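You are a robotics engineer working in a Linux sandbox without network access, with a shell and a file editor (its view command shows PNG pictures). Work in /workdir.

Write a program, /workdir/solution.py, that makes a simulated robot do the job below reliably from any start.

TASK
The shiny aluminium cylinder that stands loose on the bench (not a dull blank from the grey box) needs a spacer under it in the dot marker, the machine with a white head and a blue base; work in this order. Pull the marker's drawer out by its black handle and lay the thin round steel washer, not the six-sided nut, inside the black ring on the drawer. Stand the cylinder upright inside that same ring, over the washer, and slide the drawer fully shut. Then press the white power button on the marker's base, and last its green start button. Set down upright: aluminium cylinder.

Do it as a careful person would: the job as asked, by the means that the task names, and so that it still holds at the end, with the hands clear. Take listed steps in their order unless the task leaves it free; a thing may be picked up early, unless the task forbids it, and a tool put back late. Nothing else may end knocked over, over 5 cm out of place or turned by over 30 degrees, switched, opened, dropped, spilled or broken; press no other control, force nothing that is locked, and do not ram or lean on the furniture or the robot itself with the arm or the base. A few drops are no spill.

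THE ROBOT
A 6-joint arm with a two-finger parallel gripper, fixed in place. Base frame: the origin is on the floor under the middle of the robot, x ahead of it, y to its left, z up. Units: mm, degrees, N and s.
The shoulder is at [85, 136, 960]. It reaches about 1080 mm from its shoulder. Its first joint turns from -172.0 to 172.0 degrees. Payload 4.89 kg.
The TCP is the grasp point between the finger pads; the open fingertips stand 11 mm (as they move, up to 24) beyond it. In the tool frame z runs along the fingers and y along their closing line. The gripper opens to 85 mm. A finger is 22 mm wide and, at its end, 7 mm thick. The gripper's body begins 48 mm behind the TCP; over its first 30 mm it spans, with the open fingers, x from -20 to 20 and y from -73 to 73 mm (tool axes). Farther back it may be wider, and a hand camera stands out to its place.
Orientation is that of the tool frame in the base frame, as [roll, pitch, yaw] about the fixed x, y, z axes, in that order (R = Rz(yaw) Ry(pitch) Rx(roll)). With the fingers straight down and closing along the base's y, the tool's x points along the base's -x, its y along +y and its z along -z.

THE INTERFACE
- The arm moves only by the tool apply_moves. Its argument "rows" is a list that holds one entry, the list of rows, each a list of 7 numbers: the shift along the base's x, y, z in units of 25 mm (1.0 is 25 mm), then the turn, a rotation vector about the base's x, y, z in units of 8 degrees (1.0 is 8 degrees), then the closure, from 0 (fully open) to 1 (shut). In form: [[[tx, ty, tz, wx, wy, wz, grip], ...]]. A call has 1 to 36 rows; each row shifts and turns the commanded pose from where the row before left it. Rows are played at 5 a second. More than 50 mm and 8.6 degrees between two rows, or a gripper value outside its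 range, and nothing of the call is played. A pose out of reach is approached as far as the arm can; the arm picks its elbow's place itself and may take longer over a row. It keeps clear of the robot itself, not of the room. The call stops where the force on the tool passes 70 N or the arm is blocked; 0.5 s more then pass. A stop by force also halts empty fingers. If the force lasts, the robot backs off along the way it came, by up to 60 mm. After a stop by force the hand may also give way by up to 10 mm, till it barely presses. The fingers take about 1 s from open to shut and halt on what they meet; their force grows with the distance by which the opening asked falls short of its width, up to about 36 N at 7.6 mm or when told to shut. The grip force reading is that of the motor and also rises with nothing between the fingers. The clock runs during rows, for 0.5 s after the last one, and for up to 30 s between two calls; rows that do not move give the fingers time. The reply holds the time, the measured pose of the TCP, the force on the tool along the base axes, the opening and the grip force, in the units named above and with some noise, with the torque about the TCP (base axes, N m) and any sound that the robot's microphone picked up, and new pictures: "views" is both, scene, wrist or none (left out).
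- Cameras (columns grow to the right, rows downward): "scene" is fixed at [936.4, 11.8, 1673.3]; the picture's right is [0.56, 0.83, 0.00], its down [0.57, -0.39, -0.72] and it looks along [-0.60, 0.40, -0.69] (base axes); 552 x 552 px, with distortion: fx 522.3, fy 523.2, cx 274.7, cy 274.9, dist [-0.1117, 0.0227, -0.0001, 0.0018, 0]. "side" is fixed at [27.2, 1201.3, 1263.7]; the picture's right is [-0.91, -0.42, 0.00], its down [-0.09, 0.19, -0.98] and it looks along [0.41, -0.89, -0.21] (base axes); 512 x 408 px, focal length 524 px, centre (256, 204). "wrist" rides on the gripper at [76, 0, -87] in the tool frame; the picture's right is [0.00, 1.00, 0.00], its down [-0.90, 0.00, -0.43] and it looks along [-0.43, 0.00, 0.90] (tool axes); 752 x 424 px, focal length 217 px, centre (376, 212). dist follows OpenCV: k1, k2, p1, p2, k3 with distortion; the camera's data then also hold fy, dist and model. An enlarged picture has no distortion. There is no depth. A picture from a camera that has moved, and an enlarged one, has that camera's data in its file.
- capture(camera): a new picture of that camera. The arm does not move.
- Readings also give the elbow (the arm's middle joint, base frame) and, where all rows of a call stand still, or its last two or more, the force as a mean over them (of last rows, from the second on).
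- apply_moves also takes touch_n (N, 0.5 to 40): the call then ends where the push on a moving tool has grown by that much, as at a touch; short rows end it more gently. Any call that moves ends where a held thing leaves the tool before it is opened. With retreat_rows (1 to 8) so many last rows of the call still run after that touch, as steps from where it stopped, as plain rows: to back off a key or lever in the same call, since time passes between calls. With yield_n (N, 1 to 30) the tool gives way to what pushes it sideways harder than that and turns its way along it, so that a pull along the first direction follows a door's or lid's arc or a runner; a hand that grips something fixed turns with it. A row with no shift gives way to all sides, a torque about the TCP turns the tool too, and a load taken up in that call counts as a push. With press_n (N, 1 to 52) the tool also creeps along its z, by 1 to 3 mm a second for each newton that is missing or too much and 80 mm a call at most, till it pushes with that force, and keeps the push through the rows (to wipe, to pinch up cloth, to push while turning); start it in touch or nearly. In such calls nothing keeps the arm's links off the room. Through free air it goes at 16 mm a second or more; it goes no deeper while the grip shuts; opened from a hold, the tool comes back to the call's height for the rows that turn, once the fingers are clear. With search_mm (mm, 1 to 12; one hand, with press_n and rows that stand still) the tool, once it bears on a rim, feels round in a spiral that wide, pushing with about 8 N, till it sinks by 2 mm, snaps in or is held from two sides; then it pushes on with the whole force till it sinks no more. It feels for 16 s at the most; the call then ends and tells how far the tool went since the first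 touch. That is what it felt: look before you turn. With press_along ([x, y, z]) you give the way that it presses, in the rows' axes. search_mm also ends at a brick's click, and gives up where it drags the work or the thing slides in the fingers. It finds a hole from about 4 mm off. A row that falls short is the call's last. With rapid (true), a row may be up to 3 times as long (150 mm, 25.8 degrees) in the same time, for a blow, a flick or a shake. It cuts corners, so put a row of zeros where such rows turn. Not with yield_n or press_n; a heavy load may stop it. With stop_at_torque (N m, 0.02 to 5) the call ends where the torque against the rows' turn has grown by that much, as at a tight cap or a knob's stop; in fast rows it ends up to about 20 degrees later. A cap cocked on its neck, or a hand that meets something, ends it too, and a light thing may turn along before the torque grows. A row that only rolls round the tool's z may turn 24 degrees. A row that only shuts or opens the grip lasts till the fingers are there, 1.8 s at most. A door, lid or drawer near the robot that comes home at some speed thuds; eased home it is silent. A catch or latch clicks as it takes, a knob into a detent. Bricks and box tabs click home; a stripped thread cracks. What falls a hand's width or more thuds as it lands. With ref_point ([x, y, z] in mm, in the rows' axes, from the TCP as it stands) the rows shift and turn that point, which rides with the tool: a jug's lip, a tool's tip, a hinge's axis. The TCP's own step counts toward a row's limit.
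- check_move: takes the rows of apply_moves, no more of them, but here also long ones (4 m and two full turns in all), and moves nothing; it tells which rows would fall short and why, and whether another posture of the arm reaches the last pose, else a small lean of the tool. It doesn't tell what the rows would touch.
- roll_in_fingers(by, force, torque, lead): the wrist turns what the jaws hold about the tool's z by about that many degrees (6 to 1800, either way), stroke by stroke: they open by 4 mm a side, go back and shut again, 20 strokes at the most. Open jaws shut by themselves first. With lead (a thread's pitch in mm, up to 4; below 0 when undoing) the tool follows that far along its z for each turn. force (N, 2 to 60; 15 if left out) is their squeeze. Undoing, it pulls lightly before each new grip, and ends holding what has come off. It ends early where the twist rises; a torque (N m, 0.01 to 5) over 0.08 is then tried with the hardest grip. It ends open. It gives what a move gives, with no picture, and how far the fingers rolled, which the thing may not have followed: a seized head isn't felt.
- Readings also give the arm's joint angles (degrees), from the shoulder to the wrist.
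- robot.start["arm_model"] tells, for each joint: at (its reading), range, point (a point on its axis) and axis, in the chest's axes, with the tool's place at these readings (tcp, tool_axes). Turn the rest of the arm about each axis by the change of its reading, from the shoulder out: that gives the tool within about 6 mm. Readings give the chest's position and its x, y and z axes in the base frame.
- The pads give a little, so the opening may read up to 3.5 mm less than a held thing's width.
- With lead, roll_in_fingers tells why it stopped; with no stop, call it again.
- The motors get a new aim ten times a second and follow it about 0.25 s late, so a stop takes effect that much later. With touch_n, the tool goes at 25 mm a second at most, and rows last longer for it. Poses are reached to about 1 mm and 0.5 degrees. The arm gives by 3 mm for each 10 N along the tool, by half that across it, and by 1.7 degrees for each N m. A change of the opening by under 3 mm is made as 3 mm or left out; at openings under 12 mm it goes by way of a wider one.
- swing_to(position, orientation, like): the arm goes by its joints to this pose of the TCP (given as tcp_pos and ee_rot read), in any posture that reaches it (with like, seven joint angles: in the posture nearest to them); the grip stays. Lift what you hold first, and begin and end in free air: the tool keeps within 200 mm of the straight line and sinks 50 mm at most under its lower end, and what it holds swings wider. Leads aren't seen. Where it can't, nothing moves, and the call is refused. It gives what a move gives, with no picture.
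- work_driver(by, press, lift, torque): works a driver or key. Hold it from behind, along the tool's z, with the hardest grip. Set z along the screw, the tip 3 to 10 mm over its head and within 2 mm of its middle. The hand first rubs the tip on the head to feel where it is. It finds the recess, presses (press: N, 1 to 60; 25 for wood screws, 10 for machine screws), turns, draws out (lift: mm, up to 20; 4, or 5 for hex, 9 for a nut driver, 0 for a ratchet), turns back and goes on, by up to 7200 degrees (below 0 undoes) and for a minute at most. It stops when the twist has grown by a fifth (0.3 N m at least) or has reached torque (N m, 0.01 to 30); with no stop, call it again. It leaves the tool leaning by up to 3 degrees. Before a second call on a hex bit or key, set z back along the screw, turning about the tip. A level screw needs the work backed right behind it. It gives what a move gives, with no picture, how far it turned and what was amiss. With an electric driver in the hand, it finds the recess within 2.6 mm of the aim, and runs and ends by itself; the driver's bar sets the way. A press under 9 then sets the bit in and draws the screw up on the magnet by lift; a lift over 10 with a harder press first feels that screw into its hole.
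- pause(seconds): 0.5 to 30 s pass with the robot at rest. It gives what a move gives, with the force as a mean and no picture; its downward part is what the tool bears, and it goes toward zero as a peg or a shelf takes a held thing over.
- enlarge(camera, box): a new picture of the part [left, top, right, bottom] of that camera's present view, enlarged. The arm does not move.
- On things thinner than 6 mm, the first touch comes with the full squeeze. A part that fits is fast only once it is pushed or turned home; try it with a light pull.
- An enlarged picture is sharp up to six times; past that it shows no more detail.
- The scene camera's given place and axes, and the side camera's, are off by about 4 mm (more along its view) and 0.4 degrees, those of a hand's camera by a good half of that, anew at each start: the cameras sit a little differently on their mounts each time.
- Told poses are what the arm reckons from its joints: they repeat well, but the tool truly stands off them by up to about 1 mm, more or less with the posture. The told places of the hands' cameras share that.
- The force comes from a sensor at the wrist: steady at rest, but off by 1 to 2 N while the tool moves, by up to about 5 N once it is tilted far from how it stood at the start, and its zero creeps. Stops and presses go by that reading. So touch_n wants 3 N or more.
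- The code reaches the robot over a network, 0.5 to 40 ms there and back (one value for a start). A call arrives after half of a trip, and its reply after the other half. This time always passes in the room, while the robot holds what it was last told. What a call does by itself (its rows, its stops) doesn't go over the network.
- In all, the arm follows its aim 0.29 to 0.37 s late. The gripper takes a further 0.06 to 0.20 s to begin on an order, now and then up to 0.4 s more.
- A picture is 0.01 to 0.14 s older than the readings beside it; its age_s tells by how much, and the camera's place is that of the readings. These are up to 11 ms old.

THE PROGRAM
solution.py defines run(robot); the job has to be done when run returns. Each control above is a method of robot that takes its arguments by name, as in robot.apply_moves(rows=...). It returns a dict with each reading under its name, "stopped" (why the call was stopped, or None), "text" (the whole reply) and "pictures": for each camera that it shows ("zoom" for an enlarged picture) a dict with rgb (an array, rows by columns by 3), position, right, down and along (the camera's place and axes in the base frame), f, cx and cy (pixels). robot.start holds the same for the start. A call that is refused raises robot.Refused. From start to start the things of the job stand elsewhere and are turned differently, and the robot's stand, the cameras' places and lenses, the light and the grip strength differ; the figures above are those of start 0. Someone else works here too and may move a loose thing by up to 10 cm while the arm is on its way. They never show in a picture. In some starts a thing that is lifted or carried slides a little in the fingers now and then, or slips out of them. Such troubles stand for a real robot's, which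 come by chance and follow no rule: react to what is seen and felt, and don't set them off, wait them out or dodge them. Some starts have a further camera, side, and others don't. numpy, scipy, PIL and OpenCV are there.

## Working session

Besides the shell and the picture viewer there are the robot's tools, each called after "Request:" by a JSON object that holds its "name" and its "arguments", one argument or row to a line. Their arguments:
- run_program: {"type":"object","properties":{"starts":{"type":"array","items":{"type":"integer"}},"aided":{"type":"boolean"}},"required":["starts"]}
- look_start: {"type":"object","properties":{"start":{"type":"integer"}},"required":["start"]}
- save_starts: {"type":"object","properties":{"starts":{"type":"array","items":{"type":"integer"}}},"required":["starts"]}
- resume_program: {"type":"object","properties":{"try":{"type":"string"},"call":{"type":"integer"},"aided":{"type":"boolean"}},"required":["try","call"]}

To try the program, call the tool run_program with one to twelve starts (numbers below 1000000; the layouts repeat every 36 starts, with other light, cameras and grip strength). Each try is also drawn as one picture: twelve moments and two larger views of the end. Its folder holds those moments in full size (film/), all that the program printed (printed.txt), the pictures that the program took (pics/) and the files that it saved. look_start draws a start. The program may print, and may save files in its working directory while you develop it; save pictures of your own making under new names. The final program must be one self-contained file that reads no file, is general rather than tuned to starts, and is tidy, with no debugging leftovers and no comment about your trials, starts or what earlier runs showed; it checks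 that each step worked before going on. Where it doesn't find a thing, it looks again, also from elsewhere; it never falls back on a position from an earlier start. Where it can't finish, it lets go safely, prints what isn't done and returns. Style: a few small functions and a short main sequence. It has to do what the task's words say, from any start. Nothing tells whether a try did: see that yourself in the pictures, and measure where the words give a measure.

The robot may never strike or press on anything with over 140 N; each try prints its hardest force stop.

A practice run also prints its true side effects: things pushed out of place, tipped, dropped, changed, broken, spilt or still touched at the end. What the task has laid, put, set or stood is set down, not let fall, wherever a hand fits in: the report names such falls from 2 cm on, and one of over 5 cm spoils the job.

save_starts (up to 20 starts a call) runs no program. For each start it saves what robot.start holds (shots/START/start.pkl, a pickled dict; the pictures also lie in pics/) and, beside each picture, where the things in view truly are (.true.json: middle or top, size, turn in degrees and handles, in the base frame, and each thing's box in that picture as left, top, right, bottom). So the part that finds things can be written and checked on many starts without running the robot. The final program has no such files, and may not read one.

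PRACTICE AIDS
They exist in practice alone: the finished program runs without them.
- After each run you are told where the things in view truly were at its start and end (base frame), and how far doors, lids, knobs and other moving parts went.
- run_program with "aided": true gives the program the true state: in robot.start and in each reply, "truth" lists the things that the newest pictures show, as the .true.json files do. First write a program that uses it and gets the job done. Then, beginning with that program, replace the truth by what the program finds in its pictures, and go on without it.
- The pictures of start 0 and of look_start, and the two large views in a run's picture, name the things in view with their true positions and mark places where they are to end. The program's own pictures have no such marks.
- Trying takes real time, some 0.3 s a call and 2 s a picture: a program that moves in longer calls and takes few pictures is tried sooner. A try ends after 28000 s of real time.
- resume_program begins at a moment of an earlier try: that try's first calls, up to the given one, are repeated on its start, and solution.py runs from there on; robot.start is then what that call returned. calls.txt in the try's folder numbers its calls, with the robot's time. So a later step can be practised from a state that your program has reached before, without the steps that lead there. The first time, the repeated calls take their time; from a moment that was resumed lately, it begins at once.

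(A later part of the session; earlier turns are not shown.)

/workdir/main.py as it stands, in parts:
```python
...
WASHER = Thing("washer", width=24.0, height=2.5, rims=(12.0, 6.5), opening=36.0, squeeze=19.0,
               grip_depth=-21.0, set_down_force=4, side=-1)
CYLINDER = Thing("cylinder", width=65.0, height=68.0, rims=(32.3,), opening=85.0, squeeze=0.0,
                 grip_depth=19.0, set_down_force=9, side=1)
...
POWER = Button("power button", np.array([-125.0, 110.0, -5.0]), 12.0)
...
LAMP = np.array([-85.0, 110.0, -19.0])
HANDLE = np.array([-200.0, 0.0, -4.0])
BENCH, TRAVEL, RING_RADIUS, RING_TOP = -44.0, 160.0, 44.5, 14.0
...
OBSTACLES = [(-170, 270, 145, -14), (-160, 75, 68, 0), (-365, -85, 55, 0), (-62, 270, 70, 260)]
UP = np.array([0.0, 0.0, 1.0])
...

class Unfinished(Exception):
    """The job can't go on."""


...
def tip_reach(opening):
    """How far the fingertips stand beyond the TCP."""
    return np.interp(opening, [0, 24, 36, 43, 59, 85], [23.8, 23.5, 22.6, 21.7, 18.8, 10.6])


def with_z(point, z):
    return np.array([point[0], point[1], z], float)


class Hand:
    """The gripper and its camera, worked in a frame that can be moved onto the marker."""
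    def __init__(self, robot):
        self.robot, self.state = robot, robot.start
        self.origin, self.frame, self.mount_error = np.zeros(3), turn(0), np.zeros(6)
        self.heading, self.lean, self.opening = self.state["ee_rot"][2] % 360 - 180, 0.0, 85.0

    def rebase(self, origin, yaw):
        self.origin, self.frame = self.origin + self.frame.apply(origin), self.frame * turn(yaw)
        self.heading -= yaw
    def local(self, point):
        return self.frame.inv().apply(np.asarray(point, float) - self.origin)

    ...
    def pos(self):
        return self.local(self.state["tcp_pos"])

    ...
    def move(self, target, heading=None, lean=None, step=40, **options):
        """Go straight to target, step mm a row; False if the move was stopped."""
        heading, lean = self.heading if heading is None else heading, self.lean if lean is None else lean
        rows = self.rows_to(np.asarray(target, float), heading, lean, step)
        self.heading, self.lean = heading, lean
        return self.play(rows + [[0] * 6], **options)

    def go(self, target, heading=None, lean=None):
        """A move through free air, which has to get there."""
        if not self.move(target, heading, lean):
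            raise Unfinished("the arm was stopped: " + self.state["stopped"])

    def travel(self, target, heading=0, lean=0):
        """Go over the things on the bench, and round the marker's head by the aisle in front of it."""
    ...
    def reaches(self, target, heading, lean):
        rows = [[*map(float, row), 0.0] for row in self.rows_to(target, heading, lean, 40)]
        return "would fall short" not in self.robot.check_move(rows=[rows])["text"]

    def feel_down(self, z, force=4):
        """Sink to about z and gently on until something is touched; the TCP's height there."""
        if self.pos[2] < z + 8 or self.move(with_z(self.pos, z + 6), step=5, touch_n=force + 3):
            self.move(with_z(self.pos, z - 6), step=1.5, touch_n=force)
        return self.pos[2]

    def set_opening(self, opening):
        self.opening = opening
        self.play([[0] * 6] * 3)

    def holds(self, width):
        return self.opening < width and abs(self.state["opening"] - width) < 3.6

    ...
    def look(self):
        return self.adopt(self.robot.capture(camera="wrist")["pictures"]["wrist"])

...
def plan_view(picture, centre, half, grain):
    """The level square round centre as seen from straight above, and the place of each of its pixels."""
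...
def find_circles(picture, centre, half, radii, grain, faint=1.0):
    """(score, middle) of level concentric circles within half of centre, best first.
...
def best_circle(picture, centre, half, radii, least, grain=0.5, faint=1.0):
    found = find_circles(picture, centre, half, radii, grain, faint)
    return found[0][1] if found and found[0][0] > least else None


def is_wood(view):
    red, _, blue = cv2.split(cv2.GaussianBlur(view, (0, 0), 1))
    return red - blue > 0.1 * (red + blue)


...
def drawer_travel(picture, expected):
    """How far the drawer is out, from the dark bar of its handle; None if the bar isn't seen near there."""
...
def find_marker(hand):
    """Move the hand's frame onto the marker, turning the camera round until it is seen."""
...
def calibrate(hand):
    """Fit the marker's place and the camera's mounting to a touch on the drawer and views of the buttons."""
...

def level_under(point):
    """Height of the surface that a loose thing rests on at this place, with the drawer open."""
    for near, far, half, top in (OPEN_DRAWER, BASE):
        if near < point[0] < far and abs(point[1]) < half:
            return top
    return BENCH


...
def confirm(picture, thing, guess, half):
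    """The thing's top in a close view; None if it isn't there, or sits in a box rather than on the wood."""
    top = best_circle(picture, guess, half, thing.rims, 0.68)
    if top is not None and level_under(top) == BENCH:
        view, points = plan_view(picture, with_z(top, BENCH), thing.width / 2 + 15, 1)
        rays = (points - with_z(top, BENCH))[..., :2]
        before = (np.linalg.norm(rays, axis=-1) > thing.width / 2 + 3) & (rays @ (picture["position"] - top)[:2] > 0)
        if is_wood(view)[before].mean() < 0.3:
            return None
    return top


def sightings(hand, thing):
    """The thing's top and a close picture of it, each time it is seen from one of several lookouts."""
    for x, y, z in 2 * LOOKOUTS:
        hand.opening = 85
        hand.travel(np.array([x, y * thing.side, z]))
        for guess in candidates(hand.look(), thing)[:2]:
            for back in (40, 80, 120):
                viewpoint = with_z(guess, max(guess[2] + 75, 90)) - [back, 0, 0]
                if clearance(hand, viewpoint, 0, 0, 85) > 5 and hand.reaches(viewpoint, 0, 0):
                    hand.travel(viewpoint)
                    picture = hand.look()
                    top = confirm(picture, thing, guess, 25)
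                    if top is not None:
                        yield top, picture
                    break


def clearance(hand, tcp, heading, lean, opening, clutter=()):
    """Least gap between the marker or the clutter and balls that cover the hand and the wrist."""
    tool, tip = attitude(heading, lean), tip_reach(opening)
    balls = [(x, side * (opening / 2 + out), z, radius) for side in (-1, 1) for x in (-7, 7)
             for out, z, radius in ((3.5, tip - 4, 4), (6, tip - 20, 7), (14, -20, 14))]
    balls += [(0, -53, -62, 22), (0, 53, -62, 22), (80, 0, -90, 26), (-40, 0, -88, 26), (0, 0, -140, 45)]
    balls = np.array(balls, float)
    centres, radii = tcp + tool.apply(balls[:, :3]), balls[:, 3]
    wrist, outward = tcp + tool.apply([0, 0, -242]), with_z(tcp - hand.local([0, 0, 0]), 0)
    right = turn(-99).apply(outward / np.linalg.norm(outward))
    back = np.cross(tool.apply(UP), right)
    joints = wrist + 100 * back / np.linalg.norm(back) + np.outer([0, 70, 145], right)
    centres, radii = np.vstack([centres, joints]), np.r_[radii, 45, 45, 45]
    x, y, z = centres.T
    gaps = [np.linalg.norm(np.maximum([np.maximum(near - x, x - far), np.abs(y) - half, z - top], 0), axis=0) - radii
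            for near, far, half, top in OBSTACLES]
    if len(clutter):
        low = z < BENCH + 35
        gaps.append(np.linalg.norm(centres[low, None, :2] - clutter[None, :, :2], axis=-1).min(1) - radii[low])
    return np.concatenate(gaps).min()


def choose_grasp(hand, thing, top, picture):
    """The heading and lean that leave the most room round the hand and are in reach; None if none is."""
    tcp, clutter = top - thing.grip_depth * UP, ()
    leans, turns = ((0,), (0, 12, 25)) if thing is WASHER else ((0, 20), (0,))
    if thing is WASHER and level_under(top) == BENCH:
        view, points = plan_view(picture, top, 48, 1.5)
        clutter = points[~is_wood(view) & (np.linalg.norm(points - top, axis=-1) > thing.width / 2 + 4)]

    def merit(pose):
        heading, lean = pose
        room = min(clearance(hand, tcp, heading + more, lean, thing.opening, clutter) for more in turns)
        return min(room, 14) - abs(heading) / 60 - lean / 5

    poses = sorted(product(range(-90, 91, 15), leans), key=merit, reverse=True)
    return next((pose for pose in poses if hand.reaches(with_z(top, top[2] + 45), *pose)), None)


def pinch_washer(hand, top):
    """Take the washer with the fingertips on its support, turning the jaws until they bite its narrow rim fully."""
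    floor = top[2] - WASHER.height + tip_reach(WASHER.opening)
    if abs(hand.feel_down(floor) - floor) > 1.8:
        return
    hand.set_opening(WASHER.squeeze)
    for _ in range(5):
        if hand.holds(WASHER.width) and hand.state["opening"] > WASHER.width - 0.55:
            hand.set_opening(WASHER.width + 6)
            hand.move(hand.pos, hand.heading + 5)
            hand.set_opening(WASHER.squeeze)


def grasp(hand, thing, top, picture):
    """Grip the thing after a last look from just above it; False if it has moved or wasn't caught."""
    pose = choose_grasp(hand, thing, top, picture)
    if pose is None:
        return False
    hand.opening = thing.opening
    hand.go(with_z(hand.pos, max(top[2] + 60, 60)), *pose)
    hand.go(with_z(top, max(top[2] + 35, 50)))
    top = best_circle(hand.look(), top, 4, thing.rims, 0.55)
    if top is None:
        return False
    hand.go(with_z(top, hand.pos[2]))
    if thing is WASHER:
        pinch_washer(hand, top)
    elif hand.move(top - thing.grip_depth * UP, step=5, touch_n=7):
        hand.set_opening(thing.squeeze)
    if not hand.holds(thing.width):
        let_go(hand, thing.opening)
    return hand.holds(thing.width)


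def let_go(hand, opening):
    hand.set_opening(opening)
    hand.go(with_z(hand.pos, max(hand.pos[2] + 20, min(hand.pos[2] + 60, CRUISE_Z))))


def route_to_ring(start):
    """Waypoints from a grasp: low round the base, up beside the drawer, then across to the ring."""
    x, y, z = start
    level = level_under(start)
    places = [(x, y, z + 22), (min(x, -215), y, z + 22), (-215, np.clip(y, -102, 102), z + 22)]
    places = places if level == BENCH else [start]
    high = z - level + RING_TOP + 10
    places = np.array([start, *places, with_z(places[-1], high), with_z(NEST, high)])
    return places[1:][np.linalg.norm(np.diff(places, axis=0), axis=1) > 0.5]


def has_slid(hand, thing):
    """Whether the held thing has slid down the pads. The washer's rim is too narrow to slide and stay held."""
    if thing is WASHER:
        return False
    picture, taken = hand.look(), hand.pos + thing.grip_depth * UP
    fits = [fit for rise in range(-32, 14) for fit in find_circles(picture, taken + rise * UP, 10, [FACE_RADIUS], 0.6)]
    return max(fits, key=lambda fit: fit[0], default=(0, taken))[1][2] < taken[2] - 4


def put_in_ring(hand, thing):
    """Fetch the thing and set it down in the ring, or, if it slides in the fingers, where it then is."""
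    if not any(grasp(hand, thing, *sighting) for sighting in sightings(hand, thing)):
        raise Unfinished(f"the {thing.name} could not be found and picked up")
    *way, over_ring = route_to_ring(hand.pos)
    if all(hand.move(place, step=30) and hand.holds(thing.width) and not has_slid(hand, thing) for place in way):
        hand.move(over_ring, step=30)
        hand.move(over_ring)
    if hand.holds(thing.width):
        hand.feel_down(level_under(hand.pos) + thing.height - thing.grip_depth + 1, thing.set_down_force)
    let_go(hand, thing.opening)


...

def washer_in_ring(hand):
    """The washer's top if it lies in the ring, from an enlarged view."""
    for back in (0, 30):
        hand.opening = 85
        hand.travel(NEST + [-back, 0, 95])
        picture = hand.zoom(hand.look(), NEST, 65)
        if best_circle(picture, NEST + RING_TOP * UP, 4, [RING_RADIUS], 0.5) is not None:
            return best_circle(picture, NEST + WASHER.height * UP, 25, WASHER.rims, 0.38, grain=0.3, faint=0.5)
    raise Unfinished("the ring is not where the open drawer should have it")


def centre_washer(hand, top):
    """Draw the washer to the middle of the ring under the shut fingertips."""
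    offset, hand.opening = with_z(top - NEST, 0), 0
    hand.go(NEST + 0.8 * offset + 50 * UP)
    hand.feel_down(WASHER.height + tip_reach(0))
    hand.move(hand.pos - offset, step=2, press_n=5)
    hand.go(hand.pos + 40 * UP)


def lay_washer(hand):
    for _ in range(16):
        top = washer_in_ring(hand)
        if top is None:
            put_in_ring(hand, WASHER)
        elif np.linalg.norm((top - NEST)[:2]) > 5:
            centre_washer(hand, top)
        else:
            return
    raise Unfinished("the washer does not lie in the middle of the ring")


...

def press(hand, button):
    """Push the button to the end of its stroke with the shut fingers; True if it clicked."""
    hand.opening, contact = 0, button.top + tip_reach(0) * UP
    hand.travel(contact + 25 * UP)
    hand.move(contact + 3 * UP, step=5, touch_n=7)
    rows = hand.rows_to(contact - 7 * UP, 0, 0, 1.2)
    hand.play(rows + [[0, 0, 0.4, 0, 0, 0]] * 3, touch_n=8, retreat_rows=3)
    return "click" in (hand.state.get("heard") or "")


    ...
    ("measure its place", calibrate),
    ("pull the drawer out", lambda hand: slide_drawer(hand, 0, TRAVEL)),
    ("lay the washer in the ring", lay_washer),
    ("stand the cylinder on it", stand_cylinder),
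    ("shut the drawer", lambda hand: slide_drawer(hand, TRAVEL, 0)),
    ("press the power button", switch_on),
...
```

```bash
cd /workdir && cat runs/016_start3/log.txt | cut -c1-30 | tr '\n' ';'; echo; sed -n '30,62p' runs/016_start3/calls.txt | cut -c1-220
```

```text
op 23.2 gf 20 rel -1 step 30 t;miss;miss;op 23.2 gf 20 rel 3 step 12 t ;miss;op 23.2 gf 20 rel 2 step 12 t ;op 23.2 gf 20 rel 2 step 30 t ;op 23.2 gf 20 rel 1 step 12 t ;op 23.2 gf 21 rel 1 step 30 t ;op 23.2 gf 21 rel 0 step 12 t ;miss;op 23.2 gf 20 rel 2 step 12 t ;op 23.2 gf 21 rel 2 step 30 t ;miss;op 23.2 gf 21 rel 3 step 30 t ;op 23.2 gf 21 rel 2 step 12 t ;miss;op 23.2 gf 20 rel 1 step 12 t ;miss;op 23.2 gf 20 rel 1 step 12 t ;miss;miss;miss;miss;
30 57.8 s apply_moves
31 59.2 s apply_moves
32 60.5 s apply_moves
33 62.1 s apply_moves
34 63.6 s apply_moves
35 64.8 s apply_moves
36 66.9 s apply_moves
37 68.8 s apply_moves
38 69.8 s apply_moves
39 71.3 s apply_moves
40 73.1 s apply_moves
41 74.9 s apply_moves
42 77.1 s apply_moves
43 78.8 s apply_moves
44 80.0 s apply_moves
45 81.1 s apply_moves
46 84.3 s apply_moves
47 86.3 s apply_moves
48 88.2 s apply_moves
49 90.0 s apply_moves
50 91.3 s apply_moves
51 92.3 s apply_moves
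52 95.4 s apply_moves
53 97.3 s apply_moves
54 99.0 s apply_moves
55 100.2 s apply_moves
56 102.1 s apply_moves
57 104.1 s apply_moves
58 105.8 s apply_moves
59 108.2 s apply_moves
60 110.3 s apply_moves
61 111.5 s apply_moves
62 113.5 s apply_moves
```

```bash
cd /workdir && cat > dev/exp_pop.py <<'EOF'

def run(robot):
    log = open("log.txt", "w")
    hand = Hand(robot)
    find_marker(hand); calibrate(hand)
    hand.opening = 85
    hand.travel(np.array([-250, -170, 170.]))
    def true():
        hand.state = robot.apply_moves(rows=[[[0, 0, 0, 0, 0, 0, 1 - hand.opening / 85]]], views="wrist") if not any(t["name"] == "washer" for t in hand.state.get("truth") or []) else hand.state
        t = [t for t in hand.state["truth"] if t["name"] == "washer"]
        return (hand.local(t[0]["centre"]), t[0]["yaw"]) if t else (None, None)
    hand.state = robot.apply_moves(rows=[[[0] * 7]], views="wrist")
    home = np.array([-270, -160, 0.])
    rng = np.random.default_rng(1)
    for rep in range(8):
      for squeeze, press, start_op in VARIANTS:
        w, yaw = true()
        if w is None: print("lost", file=log); return
        hand.opening = start_op
        top = with_z(w, BENCH + 2.5) + [*rng.normal(0, 0.4, 2), 0]
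        hand.go(with_z(top, max(hand.pos[2], -8)), float(rng.uniform(-15, 15)))
        floor = BENCH + tip_reach(start_op)
        dz = hand.feel_down(floor) - floor
        if press: hand.move(hand.pos - press * UP)
        f0 = hand.state["force"][2]
        out = [squeeze, press, start_op, "dz %.1f F %.1f" % (dz, f0)]
        rel = lambda: "%.0f" % ((true()[1] - hand.state["ee_rot"][2]) % 30 - 15)
        for k in range(6):
            r0 = rel()
            hand.set_opening(squeeze)
            out += ["|", r0, hand.state["opening"], "F%.0f" % hand.state["force"][2]]
            if not (22.5 < hand.state["opening"]) or hand.state["opening"] < 23.45: break
            hand.set_opening(30); hand.move(hand.pos - (hand.state["force"][2] * 0.3 if press else 0) * UP, hand.heading + 5)
        if hand.state["opening"] < 22.5:
            out += ["POP moved %.0f" % np.linalg.norm(true()[0] - w)]
        else:
            p = hand.pos; res = "ok"
            for place in [p + [0, 0, 12], with_z(home, p[2] + 12) + [-30, 0, 0], with_z(home, p[2] + 12)]:
                if not hand.move(place, step=30) or hand.state["opening"] < 22.5: res = "DROP"; break
            out.append(res)
            if res == "ok": hand.feel_down(floor + 1)
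        print(*out, file=log, flush=True)
        hand.set_opening(36); hand.go(with_z(hand.pos, max(-8, hand.pos[2])))
VARIANTS = [(19, 0, 36), (21, 0, 36), (19, 3, 36), (21, 3, 36), (19, 7, 36), (0, 7, 36)]
EOF
cat main.py dev/exp_pop.py > solution.py
```

```text
(no output)
```

Request:
{"name": "run_program", "arguments": {
  "starts": [1,3],
  "aided": true
}}

```text
start 1: the program ran to its end; ended at 1182 s after 769 calls; force stops 0; side effects: none; picture: runs/017_start1/film.png
truly, at the start (base frame, mm): marker drawer middle [601.0, 629.0, 939.0], slid to 0.0 (shut 0.0, open 160.0); washer middle [597.0, 280.0, 901.0], turned 25.0 degrees; marker nest top [636.0, 665.0, 944.0], turned 45.0 degrees; turned aluminium part middle [328.0, 621.0, 934.0], turned 140.0 degrees; marker power button middle [470.0, 654.0, 935.0], slid to -0.0 (shut 0.0, open 4.0); marker start button middle [626.0, 499.0, 935.0], slid to -0.0 (shut 0.0, open 4.0)
truly, at the end (base frame, mm): marker drawer middle [601.0, 629.0, 939.0], slid to 0.0 (shut 0.0, open 160.0); washer middle [556.0, 361.0, 901.0], turned -12.0 degrees; marker nest top [636.0, 665.0, 944.0], turned 45.0 degrees; turned aluminium part middle [328.0, 621.0, 934.0], turned 140.0 degrees; marker power button middle [470.0, 654.0, 935.0], slid to -0.0 (shut 0.0, open 4.0); marker start button middle [626.0, 499.0, 935.0], slid to -0.0 (shut 0.0, open 4.0); nut middle [738.0, 393.0, 904.0], turned 45.0 degrees; bench scale middle [792.0, 283.0, 909.0], turned -45.0 degrees; bench scale tare button middle [770.0, 183.0, 919.0], slid to -0.0 (shut 0.0, open 2.0); marking stylus middle [636.0, 665.0, 1052.0], slid to -0.0 (shut 0.0, open 24.0); raw aluminium blank middle [961.0,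 501.0, 938.0], turned 169.0 degrees
truly, parts that move: marker drawer slides from 0 (shut) to 160 (open) mm: 0 at the start, 0 to 0 on the way, 0 at the end; marker power button slides from 0 (shut) to 4 (open) mm: -0 at the start, -0 to -0 on the way, -0 at the end; marker start button slides from 0 (shut) to 4 (open) mm: -0 at the start, -0 to -0 on the way, -0 at the end; marking stylus slides from 0 (shut) to 24 (open) mm: -0 at the start, -0 to -0 on the way, -0 at the end; bench scale tare button slides from 0 (shut) to 2 (open) mm: -0 at the start, -0 to -0 on the way, -0 at the end

start 3: the program ran to its end; ended at 1243 s after 831 calls; force stops 0; side effects: none; picture: runs/017_start3/film.png
truly, at the start (base frame, mm): marker drawer middle [636.0, 594.0, 939.0], slid to 0.0 (shut 0.0, open 160.0); washer middle [645.0, 233.0, 901.0], turned 89.0 degrees; marker nest top [672.0, 629.0, 944.0], turned 45.0 degrees; turned aluminium part middle [411.0, 558.0, 934.0], turned 41.0 degrees; marker power button middle [506.0, 619.0, 935.0], slid to -0.0 (shut 0.0, open 4.0); marker start button middle [661.0, 463.0, 935.0], slid to -0.0 (shut 0.0, open 4.0)
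truly, at the end (base frame, mm): marker drawer middle [636.0, 594.0, 939.0], slid to 0.0 (shut 0.0, open 160.0); washer middle [595.0, 326.0, 901.0], turned 56.0 degrees; marker nest top [672.0, 629.0, 944.0], turned 45.0 degrees; turned aluminium part middle [411.0, 558.0, 934.0], turned 41.0 degrees; marker power button middle [506.0, 619.0, 935.0], slid to -0.0 (shut 0.0, open 4.0); marker start button middle [661.0, 463.0, 935.0], slid to -0.0 (shut 0.0, open 4.0); nut middle [714.0, 418.0, 904.0], turned 45.0 degrees; left side bench drawer middle [723.0, 375.0, 777.0], slid to 0.0 (shut 0.0, open 425.0); bench scale middle [827.0, 247.0, 909.0], turned -45.0 degrees; raw aluminium blank middle [996.0, 466.0, 938.0], turned 169.0 degrees
truly, parts that move: marker drawer slides from 0 (shut) to 160 (open) mm: 0 at the start, 0 to 0 on the way, 0 at the end; marker power button slides from 0 (shut) to 4 (open) mm: -0 at the start, -0 to -0 on the way, -0 at the end; marker start button slides from 0 (shut) to 4 (open) mm: -0 at the start, -0 to -0 on the way, -0 at the end; left side bench drawer slides from 0 (shut) to 425 (open) mm: 0 at the start, 0 to 0 on the way, 0 at the end; bench scale tare button slides from 0 (shut) to 2 (open) mm: -0 at the start, -0 to -0 on the way, -0 at the end
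```

```bash
cd /workdir && cat runs/017_start*/log.txt | awk '{k=$1" "$2; n[k]++; if($0~/POP/)p[k]++; if($0~/DROP/)d[k]++; c[k]+=gsub(/\|/,"|")} END{for(k in n) print k, "n",n[k],"pop",p[k]+0,"drop",d[k]+0,"pinches",c[k]}' | sort; head -14 runs/017_start3/log.txt | cut -c1-190
```

```text
0 7 n 16 pop 1 drop 1 pinches 38
19 0 n 16 pop 5 drop 0 pinches 34
19 3 n 16 pop 1 drop 0 pinches 41
19 7 n 16 pop 0 drop 0 pinches 50
21 0 n 16 pop 5 drop 0 pinches 54
21 3 n 16 pop 0 drop 0 pinches 50
19 0 36 dz -0.3 F 1.5 | 10 24.0 F4 | 4 23.6 F3 | -0 23.2 F4 ok
21 0 36 dz -0.2 F 0.7 | 1 23.2 F3 ok
19 3 36 dz -0.2 F 7.3 | -3 23.2 F10 ok
21 3 36 dz -0.4 F 6.9 | -2 23.2 F9 ok
19 7 36 dz -0.4 F 14.3 | 6 23.6 F17 | 0 23.2 F17 ok
0 7 36 dz -0.3 F 16.1 | 3 23.2 F17 ok
19 0 36 dz -0.3 F 0.8 | -8 23.6 F3 | -14 19.6 F2 POP moved 4
21 0 36 dz -0.2 F 1.1 | -15 24.0 F3 | 9 24.0 F3 | 4 23.6 F3 | -1 23.2 F3 ok
19 3 36 dz -0.3 F 7.6 | -4 23.2 F9 ok
21 3 36 dz -0.3 F 7.2 | 15 24.0 F10 | 10 24.0 F9 | 5 23.6 F9 | -1 23.2 F9 ok
19 7 36 dz -0.2 F 16.5 | -5 23.6 F18 | -7 23.6 F17 | -12 24.0 F17 | 12 24.0 F17 | 9 23.6 F19 | 1 23.2 F19 ok
0 7 36 dz -0.3 F 16.0 | -13 24.0 F18 | 12 24.0 F18 | 8 23.6 F17 | 2 23.2 F17 ok
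19 0 36 dz 0.0 F 0.8 | -1 23.2 F3 ok
21 0 36 dz -0.2 F 1.0 | -13 24.0 F3 | 12 24.0 F4 | 7 23.6 F3 | 1 23.2 F3 ok
```

```bash
cd /workdir && for d in runs/014* runs/015*; do echo -n "$d ring: "; grep -A1 "zoom enlarge" $d/log.txt | grep best_circle | head -3 | sed 's/.*\[\(.*\) 14. *\].*/\1/' | tr '\n' '|'; echo -n " handle: "; grep "= drawer_travel" $d/log.txt | awk '{printf "%.1f ", $3}'; grep "TRUE marker drawer" $d/log.txt | grep " 160.0" | head -1 | cut -c25-50; done; grep -h "slide_drawer t\|slide_drawer>set_op" runs/014_start5/log.txt | cut -c1-150
```

```text
runs/014_start1 ring: -159.7   -0.6  |-159.7   -0.8  |-159.6   -0.4  | handle: -0.8 159.3 159.2 -0.4  [-209.    -0.8   -4.1] ti
runs/014_start12 ring: -159.9    0.2  |-159.7    0.1  | handle: -0.2 159.9 159.8 -0.4  [-209.    -0.4   -5.2] ti
runs/014_start13 ring: -159.5   -0.2  |-159.5   -0.1  | handle: -1.0 159.1 159.2 -1.0  [-209.4   -0.1   -5.4] ti
runs/014_start17 ring: -159.7   -0.2  |-159.5   -0.2  | handle: -0.8 159.3 159.5 -0.9  [-209.3   -0.2   -5.2] ti
runs/014_start18 ring: -159.5    0.1  |-159.3   -0.2  | handle: -0.5 159.4 158.0 -0.8  [-209.6   -0.9   -5. ] ti
runs/014_start5 ring: -159.2   -0.8  |-159.3   -0.5  | handle: -0.8 159.2 159.5 -0.8  [-210.1   -0.1   -4.8] ti
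runs/015_start0 ring: -159.6   -0.2  |-159.7   -0.2  |   = best_circle None score 0.29| handle: 0.0 159.8  [-209.5    0.1   -5.1] ti
runs/015_start14 ring: -159.6   -0.3  |-159.5   -0.2  | handle: -0.8 159.3  [-209.2    0.    -5.2] ti
runs/015_start19 ring: -159.5    0.2  |-158.2    0.   |-159.7    0.1  | handle: -0.5 159.3 159.5 -0.7  [-210.2    0.2   -6.2] ti
runs/015_start6 ring: -159.5    0.5  |-156.2    0.4  |-159.4    0.7  | handle: 0.0 160.0 160.0 -0.3  [-209.5    1.6   -6.5] ti
17 slide_drawer t30 [-199.2    0.    43.4] h90 l0 F [-0.4, -0.4, 0.6] op 30.4  
18 slide_drawer t32 [-199.2   -0.1    7.5] h90 l0 F [-0.2, -0.3, 0.5] op 30.4  
19 slide_drawer>set_opening t34 [-198.9   -0.     7.6] h90 l0 F [1.0, 1.3, 0.6] op 9.9  
20 slide_drawer t41 [-352.3   -0.1    8. ] h90 l0 F [2.2, 0.9, 0.6] op 9.9  
21 slide_drawer t43 [-358.7   -0.4    8. ] h90 l0 F [1.1, 0.7, 0.1] op 9.9  stopped in row 8: touch
100 slide_drawer t136 [-359.5    0.2   42.1] h90 l0 F [-0.3, -0.1, 0.2] op 30.4  
101 slide_drawer t139 [-359.5   -0.     8.1] h90 l0 F [-0.4, 0.2, 0.6] op 30.4  
102 slide_drawer>set_opening t141 [-358.7    0.     8.2] h90 l0 F [2.3, 2.9, 0.8] op 9.9  
103 slide_drawer t148 [-211.2    0.1    8. ] h90 l0 F [-1.6, -0.9, 0.2] op 9.9  
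104 slide_drawer t151 [-198.7    0.3    8.1] h90 l0 F [-0.8, -0.5, -0.1] op 9.9 click stopped in row 12: touch
```

```bash
cd /workdir && python - <<'EOF'
s=open('main.py').read()
def rep(a,b,n=1):
    global s
    assert s.count(a)>=1,(a,s.count(a))
    assert n==0 or s.count(a)==n,(a,s.count(a))
    s=s.replace(a,b)
def between(a,b,new):
    global s
    i=s.index(a); j=s.index(b,i)
    s=s[:i]+new+s[j:]
between("HANDLE = np.array","class Unfinished",'''HANDLE = np.array([-199.5, 0.0, -4.0])
BENCH, TRAVEL, RING_RADIUS, RING_TOP = -44.0, 160.0, 44.5, 14.0
NEST = np.array([-TRAVEL, 0.0, 0.0])
BASE, RAILS, HEAD = (-170, 270, 145, -19), (-160, 75, 68, 0), (-62, 270, 70, 260)
DRAWER_FRONT, DRAWER_HALF_WIDTH = -165.0, 55.0

UP = np.array([0.0, 0.0, 1.0])
AISLE_X, CRUISE_Z = -230.0, 110.0
CROSSING_X, CROSSING_Y = -260.0, 102.0
LOOKOUTS = [(-230, 170, 170), (-150, 260, 200), (-230, 0, 250), (-330, 120, 150), (-230, -170, 170)]


''')
rep('''0.0, 85.0

    def rebase''','''0.0, 85.0
        self.drawer = 0.0  # how far the drawer was last left out

    def rebase''')
between("def level_under(point):","def sightings(",'''def level_under(hand, point):
    """Height of the surface that a loose thing rests on at this place."""
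    for near, far, half, top in ((DRAWER_FRONT - hand.drawer, HEAD[0], DRAWER_HALF_WIDTH, 0), BASE):
        if near < point[0] < far and abs(point[1]) < half:
            return top
    return BENCH


def candidates(hand, thing, picture):
    """Tops of what may be the thing, on the bench or on the marker, best first."""
    found = []
    for level, half in ((BENCH, 420), (BASE[3], 200), (0, 200)):
        circles = find_circles(picture, np.array([-150, 0, level + thing.height]), half, thing.rims, 1.0)
        found += [(score, top) for score, top in circles if score > 0.6 and level_under(hand, top) == level]
    return [top for _, top in sorted(found, key=lambda item: -item[0])]


def confirm(hand, thing, picture, guess):
    """The thing's top in a close view; None if it isn't there, or sits in a box rather than on the wood."""
    top = best_circle(picture, guess, 25, thing.rims, 0.68)
    if top is not None and level_under(hand, top) == BENCH:
        view, points = plan_view(picture, with_z(top, BENCH), thing.width / 2 + 15, 1)
        rays = (points - with_z(top, BENCH))[..., :2]
        before = (np.linalg.norm(rays, axis=-1) > thing.width / 2 + 3) & (rays @ (picture["position"] - top)[:2] > 0)
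        if is_wood(view)[before].mean() < 0.3:
            return None
    return top


''')
rep("candidates(hand.look(), thing)","candidates(hand, thing, hand.look())")
rep("confirm(picture, thing, guess, 25)","confirm(hand, thing, picture, guess)")
rep('''    gaps = [np.linalg.norm(np.maximum([np.maximum(near - x, x - far), np.abs(y) - half, z - top], 0), axis=0) - radii
            for near, far, half, top in OBSTACLES]
''','''    blocks = [(*BASE[:3], POWER.top[2] - 9), RAILS, HEAD, (HANDLE[0] - 5 - hand.drawer, 0, DRAWER_HALF_WIDTH, 0)]
    beyond = [(np.maximum(near - x, x - far), np.abs(y) - half, z - top) for near, far, half, top in blocks]
    beyond.append((np.hypot(x + hand.drawer, y) - RING_RADIUS, z - RING_TOP))
    gaps = [np.linalg.norm(np.maximum(distances, 0), axis=0) - radii for distances in beyond]
''')
rep("level_under(top) == BENCH:\n        view, points = plan_view(picture, top, 48","level_under(hand, top) == BENCH:\n        view, points = plan_view(picture, top, 48")
rep('''    poses = sorted(product(range(-90, 91, 15), leans), key=merit, reverse=True)
    return next((pose for pose in poses if hand.reaches(with_z(top, top[2] + 45), *pose)), None)
''','''    poses = [pose for pose in product(range(-90, 91, 15), leans) if clearance(hand, tcp, *pose, thing.opening) > -3]
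    return next((pose for pose in sorted(poses, key=merit, reverse=True) if hand.reaches(top + 45 * UP, *pose)), None)
''')
between("def pinch_washer(","def grasp(",'''def pinch_washer(hand, top):
    """Take the washer with the fingertips pressed on its support, turning the jaws until they bite its rim fully."""
    floor = top[2] - WASHER.height + tip_reach(WASHER.opening)
    if abs(hand.feel_down(floor) - floor) > 1.8:
        return
    for swing in (0, 5, 5, 5, 5, 5):
        if swing:
            hand.set_opening(WASHER.width + 6)
        hand.move(hand.pos - 3.5 * UP, hand.heading + swing)
        hand.set_opening(WASHER.squeeze)
        if hand.state["opening"] < WASHER.width - 0.55:
            return


''')
between("def route_to_ring(","def has_slid(",'''def take(hand, thing):
    return any(grasp(hand, thing, *sighting) for sighting in sightings(hand, thing))


def route_to_crossing(start):
    """Waypoints from a grasp on the bench, low round the base to a place beside the open drawer."""
    x, y, z = start + 22 * UP
    wide = np.copysign(max(abs(y), CROSSING_Y), y)
    return [(x, y, z), (x, wide, z), (min(x, BASE[0] - 45), wide, z), (CROSSING_X, np.copysign(CROSSING_Y, y), z)]


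def route_to_ring(start, level):
    """Waypoints from a grasp of something that rests at level: up beside the drawer, onto it and along it."""
    high = start[2] - level + RING_TOP + 10
    if level > BENCH:
        return [with_z(start, high), with_z(NEST, high)]
    low = route_to_crossing(start)
    return [*low, with_z(low[-1], high), (CROSSING_X, 0, high), with_z(NEST, high)]


''')
between("def put_in_ring(","def washer_in_ring(",'''def carry(hand, thing, route):
    """Set the held thing down at the route's end or, if it slides in the fingers on the way, where it then is."""
    for place in route:
        if np.linalg.norm(place - hand.pos) > 2 and (
                has_slid(hand, thing) or not hand.move(place, step=30) or not hand.holds(thing.width)):
            break
    else:
        hand.move(route[-1])
    if hand.holds(thing.width):
        hand.feel_down(level_under(hand, hand.pos) + thing.height - thing.grip_depth + 1, thing.set_down_force)
    let_go(hand, thing.opening)


def put_in_ring(hand, thing):
    """Fetch the thing and carry it to the ring; False if it couldn't be found and picked up."""
    taken = take(hand, thing)
    if taken:
        carry(hand, thing, route_to_ring(hand.pos, level_under(hand, hand.pos)))
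    return taken


# ---------------------------------------------------------------- the steps of the job

def look_at_handle(hand):
    hand.opening = 30
    for y in (0, -25, 25):
        hand.travel(HANDLE + [-hand.drawer, y, 75], 90)
        travel = drawer_travel(hand.look(), hand.drawer)
        if travel is not None:
            return travel
    raise Unfinished("the drawer's handle was not found")


def slide_drawer(hand, goal):
    """Ease the drawer by its handle to its stop at goal, unless it is seen to be there."""
    for tolerance in (1.3, 2, 2, 2):
        travel = look_at_handle(hand)
        if abs(travel - goal) < tolerance:
            hand.drawer = goal
            return
        grip, stop = HANDLE + [-travel, 0, 12], HANDLE + [-goal, 0, 12]
        way = np.array([np.sign(TRAVEL / 2 - goal), 0, 0])
        hand.go(grip + 35 * UP)
        if hand.move(grip, step=5, touch_n=7):
            hand.set_opening(0)
        if hand.holds(10.5):
            hand.move(stop - min(8, abs(travel - goal)) * way, step=5, touch_n=30)
            hand.move(stop + 5 * way, step=1.5, touch_n=10)
        hand.drawer = HANDLE[0] - hand.pos[0]
        let_go(hand, 30)
    raise Unfinished("the drawer does not slide to its stop")


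''')
rep("step=2, press_n=5","step=4, press_n=3")
between("def lay_washer(","def press(",'''def uncover_washer(hand):
    """Shut the drawer in case the washer lies under it or close beside it, and move the washer aside."""
    slide_drawer(hand, 0)
    if not take(hand, WASHER):
        raise Unfinished("the washer could not be found and picked up")
    carry(hand, WASHER, route_to_crossing(hand.pos))


def lay_washer(hand):
    for _ in range(16):
        top = washer_in_ring(hand)
        if top is not None and np.linalg.norm((top - NEST)[:2]) < 6:
            return
        if top is not None:
            centre_washer(hand, top)
        elif not put_in_ring(hand, WASHER):
            uncover_washer(hand)
        slide_drawer(hand, TRAVEL)
    raise Unfinished("the washer does not lie in the middle of the ring")


def stand_cylinder(hand):
    seated = NEST + (WASHER.height + CYLINDER.height) * UP
    for _ in range(10):
        if not put_in_ring(hand, CYLINDER):
            raise Unfinished("the cylinder could not be found and picked up")
        hand.travel(NEST + 125 * UP)
        top = best_circle(hand.look(), seated, 15, CYLINDER.rims, 0.68)
        if top is not None and np.linalg.norm(top - seated) < 4.5:
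            return
        slide_drawer(hand, TRAVEL)
    raise Unfinished("the cylinder does not stand in the ring")


''')
rep("slide_drawer(hand, 0, TRAVEL))","slide_drawer(hand, TRAVEL))")
rep("slide_drawer(hand, TRAVEL, 0))","slide_drawer(hand, 0))")
open('main.py','w').write(s)
EOF
cat > dev/exp_off.py <<'EOF'

# experiment: drop the washer at a chosen place the first time
_carry = carry
_n_off = [0]
def carry(hand, thing, route):
    if _n_off[0] == 0:
        _n_off[0] += 1
        route = [np.array(p, float) for p in route]
        rng = np.random.default_rng(int(abs(hand.pos[0] * 100)))
        high = route[-1][2]
        mode = MODE if MODE is not None else rng.integers(2)
        if mode == 0:
            a = rng.uniform(0, 2 * np.pi); r = rng.uniform(12, 22)
            end = route[-1] + np.array([np.cos(a) * r, np.sin(a) * r, 0]); route = route[:-1] + [end]
        elif mode == 1:
            route = route[:-2] + [np.array([-260, np.copysign(rng.uniform(52, 70), route[-3][1]), high])]
        elif mode == 2:
            route = route[:-1] + [np.array([-160 - rng.uniform(26, 52), 0, high])]
        for p in route: hand.move(p, step=30)
        print("dropping at", hand.pos.round(1))
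        let_go(hand, 32)
        return
    _carry(hand, thing, route)
MODE = None
EOF
cat main.py dev/exp_off.py dev/footer.py > solution.py; python -c "import ast;ast.parse(open('solution.py').read())"; awk 'length>120' main.py
```

```text
(no output)
```

Request:
{"name": "run_program", "arguments": {
  "starts": [0,3,6,14,15,16],
  "aided": true
}}

```text
start 0: the program ran to its end; ended at 413 s after 300 calls; force stops 0; side effects: none; picture: runs/018_start0/film.png
truly, at the start (base frame, mm): marker drawer middle [566.0, 594.0, 939.0], slid to 0.0 (shut 0.0, open 160.0); washer middle [593.0, 309.0, 901.0], turned 61.0 degrees; marker nest top [601.0, 629.0, 944.0], turned 45.0 degrees; turned aluminium part middle [243.0, 621.0, 934.0], turned 131.0 degrees; marker power button middle [435.0, 619.0, 935.0], slid to -0.0 (shut 0.0, open 4.0); marker start button middle [591.0, 463.0, 935.0], slid to -0.0 (shut 0.0, open 4.0); bench scale tare button middle [735.0, 148.0, 919.0], slid to -0.0 (shut 0.0, open 2.0)
truly, at the end (base frame, mm): marker drawer middle [566.0, 594.0, 939.0], slid to 0.0 (shut 0.0, open 160.0); washer middle [601.0, 629.0, 945.0], turned 25.0 degrees; marker nest top [601.0, 629.0, 944.0], turned 45.0 degrees; turned aluminium part middle [601.0, 629.0, 981.0], turned 131.0 degrees; marker power button middle [435.0, 619.0, 935.0], slid to -0.0 (shut 0.0, open 4.0); marker start button middle [591.0, 463.0, 935.0], slid to -0.0 (shut 0.0, open 4.0); marking stylus middle [601.0, 629.0, 1052.0], slid to -0.0 (shut 0.0, open 24.0); nut middle [628.0, 345.0, 904.0], turned 45.0 degrees; bench scale middle [757.0, 247.0, 909.0], turned -45.0 degrees; raw aluminium blank middle [926.0, 466.0, 938.0],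 turned 169.0 degrees; bench scale tare button middle [735.0, 148.0, 919.0], slid to -0.0 (shut 0.0, open 2.0); raw aluminium blank middle [993.0, 399.0, 938.0], turned 107.0 degrees
truly, parts that move: marker drawer slides from 0 (shut) to 160 (open) mm: 0 at the start, 0 to 160 on the way, 0 at the end; marker power button slides from 0 (shut) to 4 (open) mm: -0 at the start, -0 to -0 on the way, -0 at the end; marker start button slides from 0 (shut) to 4 (open) mm: -0 at the start, -0 to -0 on the way, -0 at the end; bench scale tare button slides from 0 (shut) to 2 (open) mm: -0 at the start, -0 to -0 on the way, -0 at the end; marking stylus slides from 0 (shut) to 24 (open) mm: -0 at the start, -0 to 15.5 on the way, -0 at the end; left side bench drawer slides from 0 (shut) to 425 (open) mm: 0 at the start, 0 to 0 on the way, 0 at the end
dropping at [-259.4  -63.8   47.7]
Done.

start 3: the program ran to its end; ended at 197 s after 134 calls; force stops 0; side effects: none; picture: runs/018_start3/film.png
truly, at the start (base frame, mm): marker drawer middle [636.0, 594.0, 939.0], slid to 0.0 (shut 0.0, open 160.0); washer middle [645.0, 233.0, 901.0], turned 89.0 degrees; marker nest top [672.0, 629.0, 944.0], turned 45.0 degrees; turned aluminium part middle [411.0, 558.0, 934.0], turned 41.0 degrees; marker power button middle [506.0, 619.0, 935.0], slid to -0.0 (shut 0.0, open 4.0); marker start button middle [661.0, 463.0, 935.0], slid to -0.0 (shut 0.0, open 4.0)
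truly, at the end (base frame, mm): marker drawer middle [636.0, 594.0, 939.0], slid to 0.0 (shut 0.0, open 160.0); washer middle [668.0, 633.0, 945.0], turned 89.0 degrees; marker nest top [672.0, 629.0, 944.0], turned 45.0 degrees; turned aluminium part middle [672.0, 629.0, 981.0], turned 42.0 degrees; marker power button middle [506.0, 619.0, 935.0], slid to -0.0 (shut 0.0, open 4.0); marker start button middle [661.0, 463.0, 935.0], slid to -0.0 (shut 0.0, open 4.0); nut middle [714.0, 418.0, 904.0], turned 45.0 degrees; bench scale middle [827.0, 247.0, 909.0], turned -45.0 degrees; left side bench drawer middle [723.0, 375.0, 777.0], slid to 0.0 (shut 0.0, open 425.0); raw aluminium blank middle [996.0, 466.0, 938.0], turned 169.0 degrees; bench scale tare button middle [805.0, 148.0, 919.0], slid to -0.0 (shut 0.0, open 2.0); raw aluminium blank middle [1061.0, 531.0, 938.0], turned -160.0 degrees; raw aluminium blank middle [1064.0, 399.0, 938.0], turned 107.0 degrees
truly, parts that move: marker drawer slides from 0 (shut) to 160 (open) mm: 0 at the start, 0 to 160 on the way, 0 at the end; marker power button slides from 0 (shut) to 4 (open) mm: -0 at the start, -0 to -0 on the way, -0 at the end; marker start button slides from 0 (shut) to 4 (open) mm: -0 at the start, -0 to -0 on the way, -0 at the end; left side bench drawer slides from 0 (shut) to 425 (open) mm: 0 at the start, 0 to 0 on the way, 0 at the end; bench scale tare button slides from 0 (shut) to 2 (open) mm: -0 at the start, -0 to -0 on the way, -0 at the end; marking stylus slides from 0 (shut) to 24 (open) mm: -0 at the start, -0 to 15.5 on the way, -0 at the end
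dropping at [-158.1   13.    46.8]
Done.

start 6: the program ran to its end; ended at 143 s after 93 calls; force stops 0; side effects: none; picture: runs/018_start6/film.png
truly, at the start (base frame, mm): marker drawer middle [601.0, 629.0, 939.0], slid to 0.0 (shut 0.0, open 160.0); washer middle [627.0, 291.0, 901.0], turned 3.0 degrees; marker nest top [637.0, 665.0, 944.0], turned 45.0 degrees; turned aluminium part middle [388.0, 551.0, 934.0], turned -134.0 degrees; marker power button middle [470.0, 654.0, 935.0], slid to -0.0 (shut 0.0, open 4.0); marker start button middle [626.0, 498.0, 935.0], slid to -0.0 (shut 0.0, open 4.0)
truly, at the end (base frame, mm): marker drawer middle [488.0, 516.0, 939.0], slid to 160.0 (shut 0.0, open 160.0); washer middle [527.0, 409.0, 901.0], turned 99.0 degrees; marker nest top [523.0, 551.0, 944.0], turned 45.0 degrees; turned aluminium part middle [388.0, 551.0, 934.0], turned -134.0 degrees; marker power button middle [470.0, 654.0, 935.0], slid to -0.0 (shut 0.0, open 4.0); marker start button middle [626.0, 498.0, 935.0], slid to -0.0 (shut 0.0, open 4.0); marking stylus middle [637.0, 665.0, 1052.0], slid to -0.0 (shut 0.0, open 24.0); nut middle [758.0, 475.0, 904.0], turned 45.0 degrees; bench scale middle [792.0, 283.0, 909.0], turned -45.0 degrees; bench scale tare button middle [770.0, 183.0, 919.0], slid to -0.0 (shut 0.0, open 2.0)
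truly, parts that move: marker drawer slides from 0 (shut) to 160 (open) mm: 0 at the start, 0 to 160 on the way, 160 at the end; marker power button slides from 0 (shut) to 4 (open) mm: -0 at the start, -0 to -0 on the way, -0 at the end; marker start button slides from 0 (shut) to 4 (open) mm: -0 at the start, -0 to -0 on the way, -0 at the end; bench scale tare button slides from 0 (shut) to 2 (open) mm: -0 at the start, -0 to -0 on the way, -0 at the end; marking stylus slides from 0 (shut) to 24 (open) mm: -0 at the start, -0 to -0 on the way, -0 at the end
dropping at [-259.6  -54.5   47.2]
Stopped because the arm was stopped: stopped in row 3: the held thing left the tool; the commanded pose is now the measured one. Not done: lay the washer in the ring; stand the cylinder on it; shut the drawer; press the power button; press the start button

start 14: the program ran to its end; ended at 374 s after 315 calls; force stops 0; side effects: none; picture: runs/018_start14/film.png
truly, at the start (base frame, mm): marker drawer middle [601.0, 629.0, 939.0], slid to 0.0 (shut 0.0, open 160.0); washer middle [588.0, 438.0, 901.0], turned 82.0 degrees; marker nest top [637.0, 665.0, 944.0], turned 45.0 degrees; turned aluminium part middle [484.0, 781.0, 934.0], turned 48.0 degrees; marker power button middle [470.0, 654.0, 935.0], slid to -0.0 (shut 0.0, open 4.0); marker start button middle [626.0, 498.0, 935.0], slid to -0.0 (shut 0.0, open 4.0)
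truly, at the end (base frame, mm): marker drawer middle [601.0, 629.0, 939.0], slid to -0.0 (shut 0.0, open 160.0); washer middle [597.0, 551.0, 945.0], turned 68.0 degrees; marker nest top [637.0, 665.0, 944.0], turned 45.0 degrees; turned aluminium part middle [484.0, 781.0, 934.0], turned 48.0 degrees; marker power button middle [470.0, 654.0, 935.0], slid to -0.0 (shut 0.0, open 4.0); marker start button middle [626.0, 498.0, 935.0], slid to -0.0 (shut 0.0, open 4.0); marking stylus middle [637.0, 665.0, 1052.0], slid to -0.0 (shut 0.0, open 24.0); nut middle [757.0, 474.0, 904.0], turned 45.0 degrees
truly, parts that move: marker drawer slides from 0 (shut) to 160 (open) mm: 0 at the start, 0 to 160 on the way, -0 at the end; marker power button slides from 0 (shut) to 4 (open) mm: -0 at the start, -0 to -0 on the way, -0 at the end; marker start button slides from 0 (shut) to 4 (open) mm: -0 at the start, -0 to -0 on the way, -0 at the end; marking stylus slides from 0 (shut) to 24 (open) mm: -0 at the start, -0 to -0 on the way, -0 at the end; left side bench drawer slides from 0 (shut) to 425 (open) mm: 0 at the start, 0 to 0 on the way, 0 at the end; bench scale tare button slides from 0 (shut) to 2 (open) mm: -0 at the start, -0 to -0 on the way, -0 at the end
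dropping at [-259.8  -52.4   47. ]
Stopped because the washer could not be found and picked up. Not done: lay the washer in the ring; stand the cylinder on it; shut the drawer; press the power button; press the start button

start 15: the program ran to its end; ended at 404 s after 311 calls; force stops 0; side effects: none; picture: runs/018_start15/film.png
truly, at the start (base frame, mm): marker drawer middle [601.0, 629.0, 939.0], slid to 0.0 (shut 0.0, open 160.0); washer middle [622.0, 231.0, 901.0], turned -15.0 degrees; marker nest top [637.0, 665.0, 944.0], turned 45.0 degrees; turned aluminium part middle [337.0, 678.0, 934.0], turned -137.0 degrees; marker power button middle [470.0, 654.0, 935.0], slid to -0.0 (shut 0.0, open 4.0); marker start button middle [626.0, 498.0, 935.0], slid to -0.0 (shut 0.0, open 4.0)
truly, at the end (base frame, mm): marker drawer middle [601.0, 629.0, 939.0], slid to 0.0 (shut 0.0, open 160.0); washer middle [637.0, 663.0, 945.0], turned -15.0 degrees; marker nest top [637.0, 665.0, 944.0], turned 45.0 degrees; turned aluminium part middle [636.0, 664.0, 981.0], turned -137.0 degrees; marker power button middle [470.0, 654.0, 935.0], slid to -0.0 (shut 0.0, open 4.0); marker start button middle [626.0, 498.0, 935.0], slid to -0.0 (shut 0.0, open 4.0); nut middle [661.0, 377.0, 904.0], turned 45.0 degrees; bench scale middle [792.0, 283.0, 909.0], turned -45.0 degrees; left side bench drawer middle [688.0, 411.0, 777.0], slid to 0.0 (shut 0.0, open 425.0); raw aluminium blank middle [961.0, 501.0, 938.0], turned 169.0 degrees; bench scale tare button middle [770.0, 183.0, 919.0], slid to -0.0 (shut 0.0, open 2.0); raw aluminium blank middle [1028.0, 434.0, 938.0], turned 107.0 degrees
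truly, parts that move: marker drawer slides from 0 (shut) to 160 (open) mm: 0 at the start, 0 to 160 on the way, 0 at the end; marker power button slides from 0 (shut) to 4 (open) mm: -0 at the start, -0 to -0 on the way, -0 at the end; marker start button slides from 0 (shut) to 4 (open) mm: -0 at the start, -0 to -0 on the way, -0 at the end; left side bench drawer slides from 0 (shut) to 425 (open) mm: 0 at the start, 0 to 0 on the way, 0 at the end; bench scale tare button slides from 0 (shut) to 2 (open) mm: -0 at the start, -0 to -0 on the way, -0 at the end; marking stylus slides from 0 (shut) to 24 (open) mm: -0 at the start, -0 to -0 on the way, -0 at the end
dropping at [-259.7  -64.9   47.4]
Done.

start 16: the program ran to its end; ended at 309 s after 209 calls; force stops 0; side effects: none; picture: runs/018_start16/film.png
truly, at the start (base frame, mm): marker drawer middle [636.0, 594.0, 939.0], slid to 0.0 (shut 0.0, open 160.0); washer middle [640.0, 249.0, 901.0], turned -147.0 degrees; marker nest top [672.0, 629.0, 944.0], turned 45.0 degrees; turned aluminium part middle [297.0, 570.0, 934.0], turned 130.0 degrees; marker power button middle [506.0, 619.0, 935.0], slid to -0.0 (shut 0.0, open 4.0); marker start button middle [661.0, 463.0, 935.0], slid to -0.0 (shut 0.0, open 4.0)
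truly, at the end (base frame, mm): marker drawer middle [636.0, 594.0, 939.0], slid to 0.0 (shut 0.0, open 160.0); washer middle [669.0, 626.0, 945.0], turned -147.0 degrees; marker nest top [672.0, 629.0, 944.0], turned 45.0 degrees; turned aluminium part middle [673.0, 631.0, 980.0], turned 131.0 degrees; marker power button middle [506.0, 619.0, 935.0], slid to -0.0 (shut 0.0, open 4.0); marker start button middle [661.0, 463.0, 935.0], slid to -0.0 (shut 0.0, open 4.0); marking stylus middle [672.0, 629.0, 1052.0], slid to -0.0 (shut 0.0, open 24.0); nut middle [764.0, 410.0, 904.0], turned 45.0 degrees; bench scale middle [827.0, 247.0, 909.0], turned -45.0 degrees; raw aluminium blank middle [996.0, 466.0, 938.0], turned 169.0 degrees; bench scale tare button middle [805.0, 148.0, 919.0], slid to -0.0 (shut 0.0, open 2.0); raw aluminium blank middle [1061.0, 531.0, 938.0], turned -160.0 degrees; raw aluminium blank middle [1064.0, 399.0, 938.0], turned 107.0 degrees
truly, parts that move: marker drawer slides from 0 (shut) to 160 (open) mm: 0 at the start, 0 to 160 on the way, 0 at the end; marker power button slides from 0 (shut) to 4 (open) mm: -0 at the start, -0 to -0 on the way, -0 at the end; marker start button slides from 0 (shut) to 4 (open) mm: -0 at the start, -0 to -0 on the way, -0 at the end; marking stylus slides from 0 (shut) to 24 (open) mm: -0 at the start, -0 to 15.5 on the way, -0 at the end; bench scale tare button slides from 0 (shut) to 2 (open) mm: -0 at the start, -0 to -0 on the way, -0 at the end; left side bench drawer slides from 0 (shut) to 425 (open) mm: 0 at the start, 0 to 0 on the way, 0 at the end
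dropping at [-151.1   14.    47.9]
Done.
```

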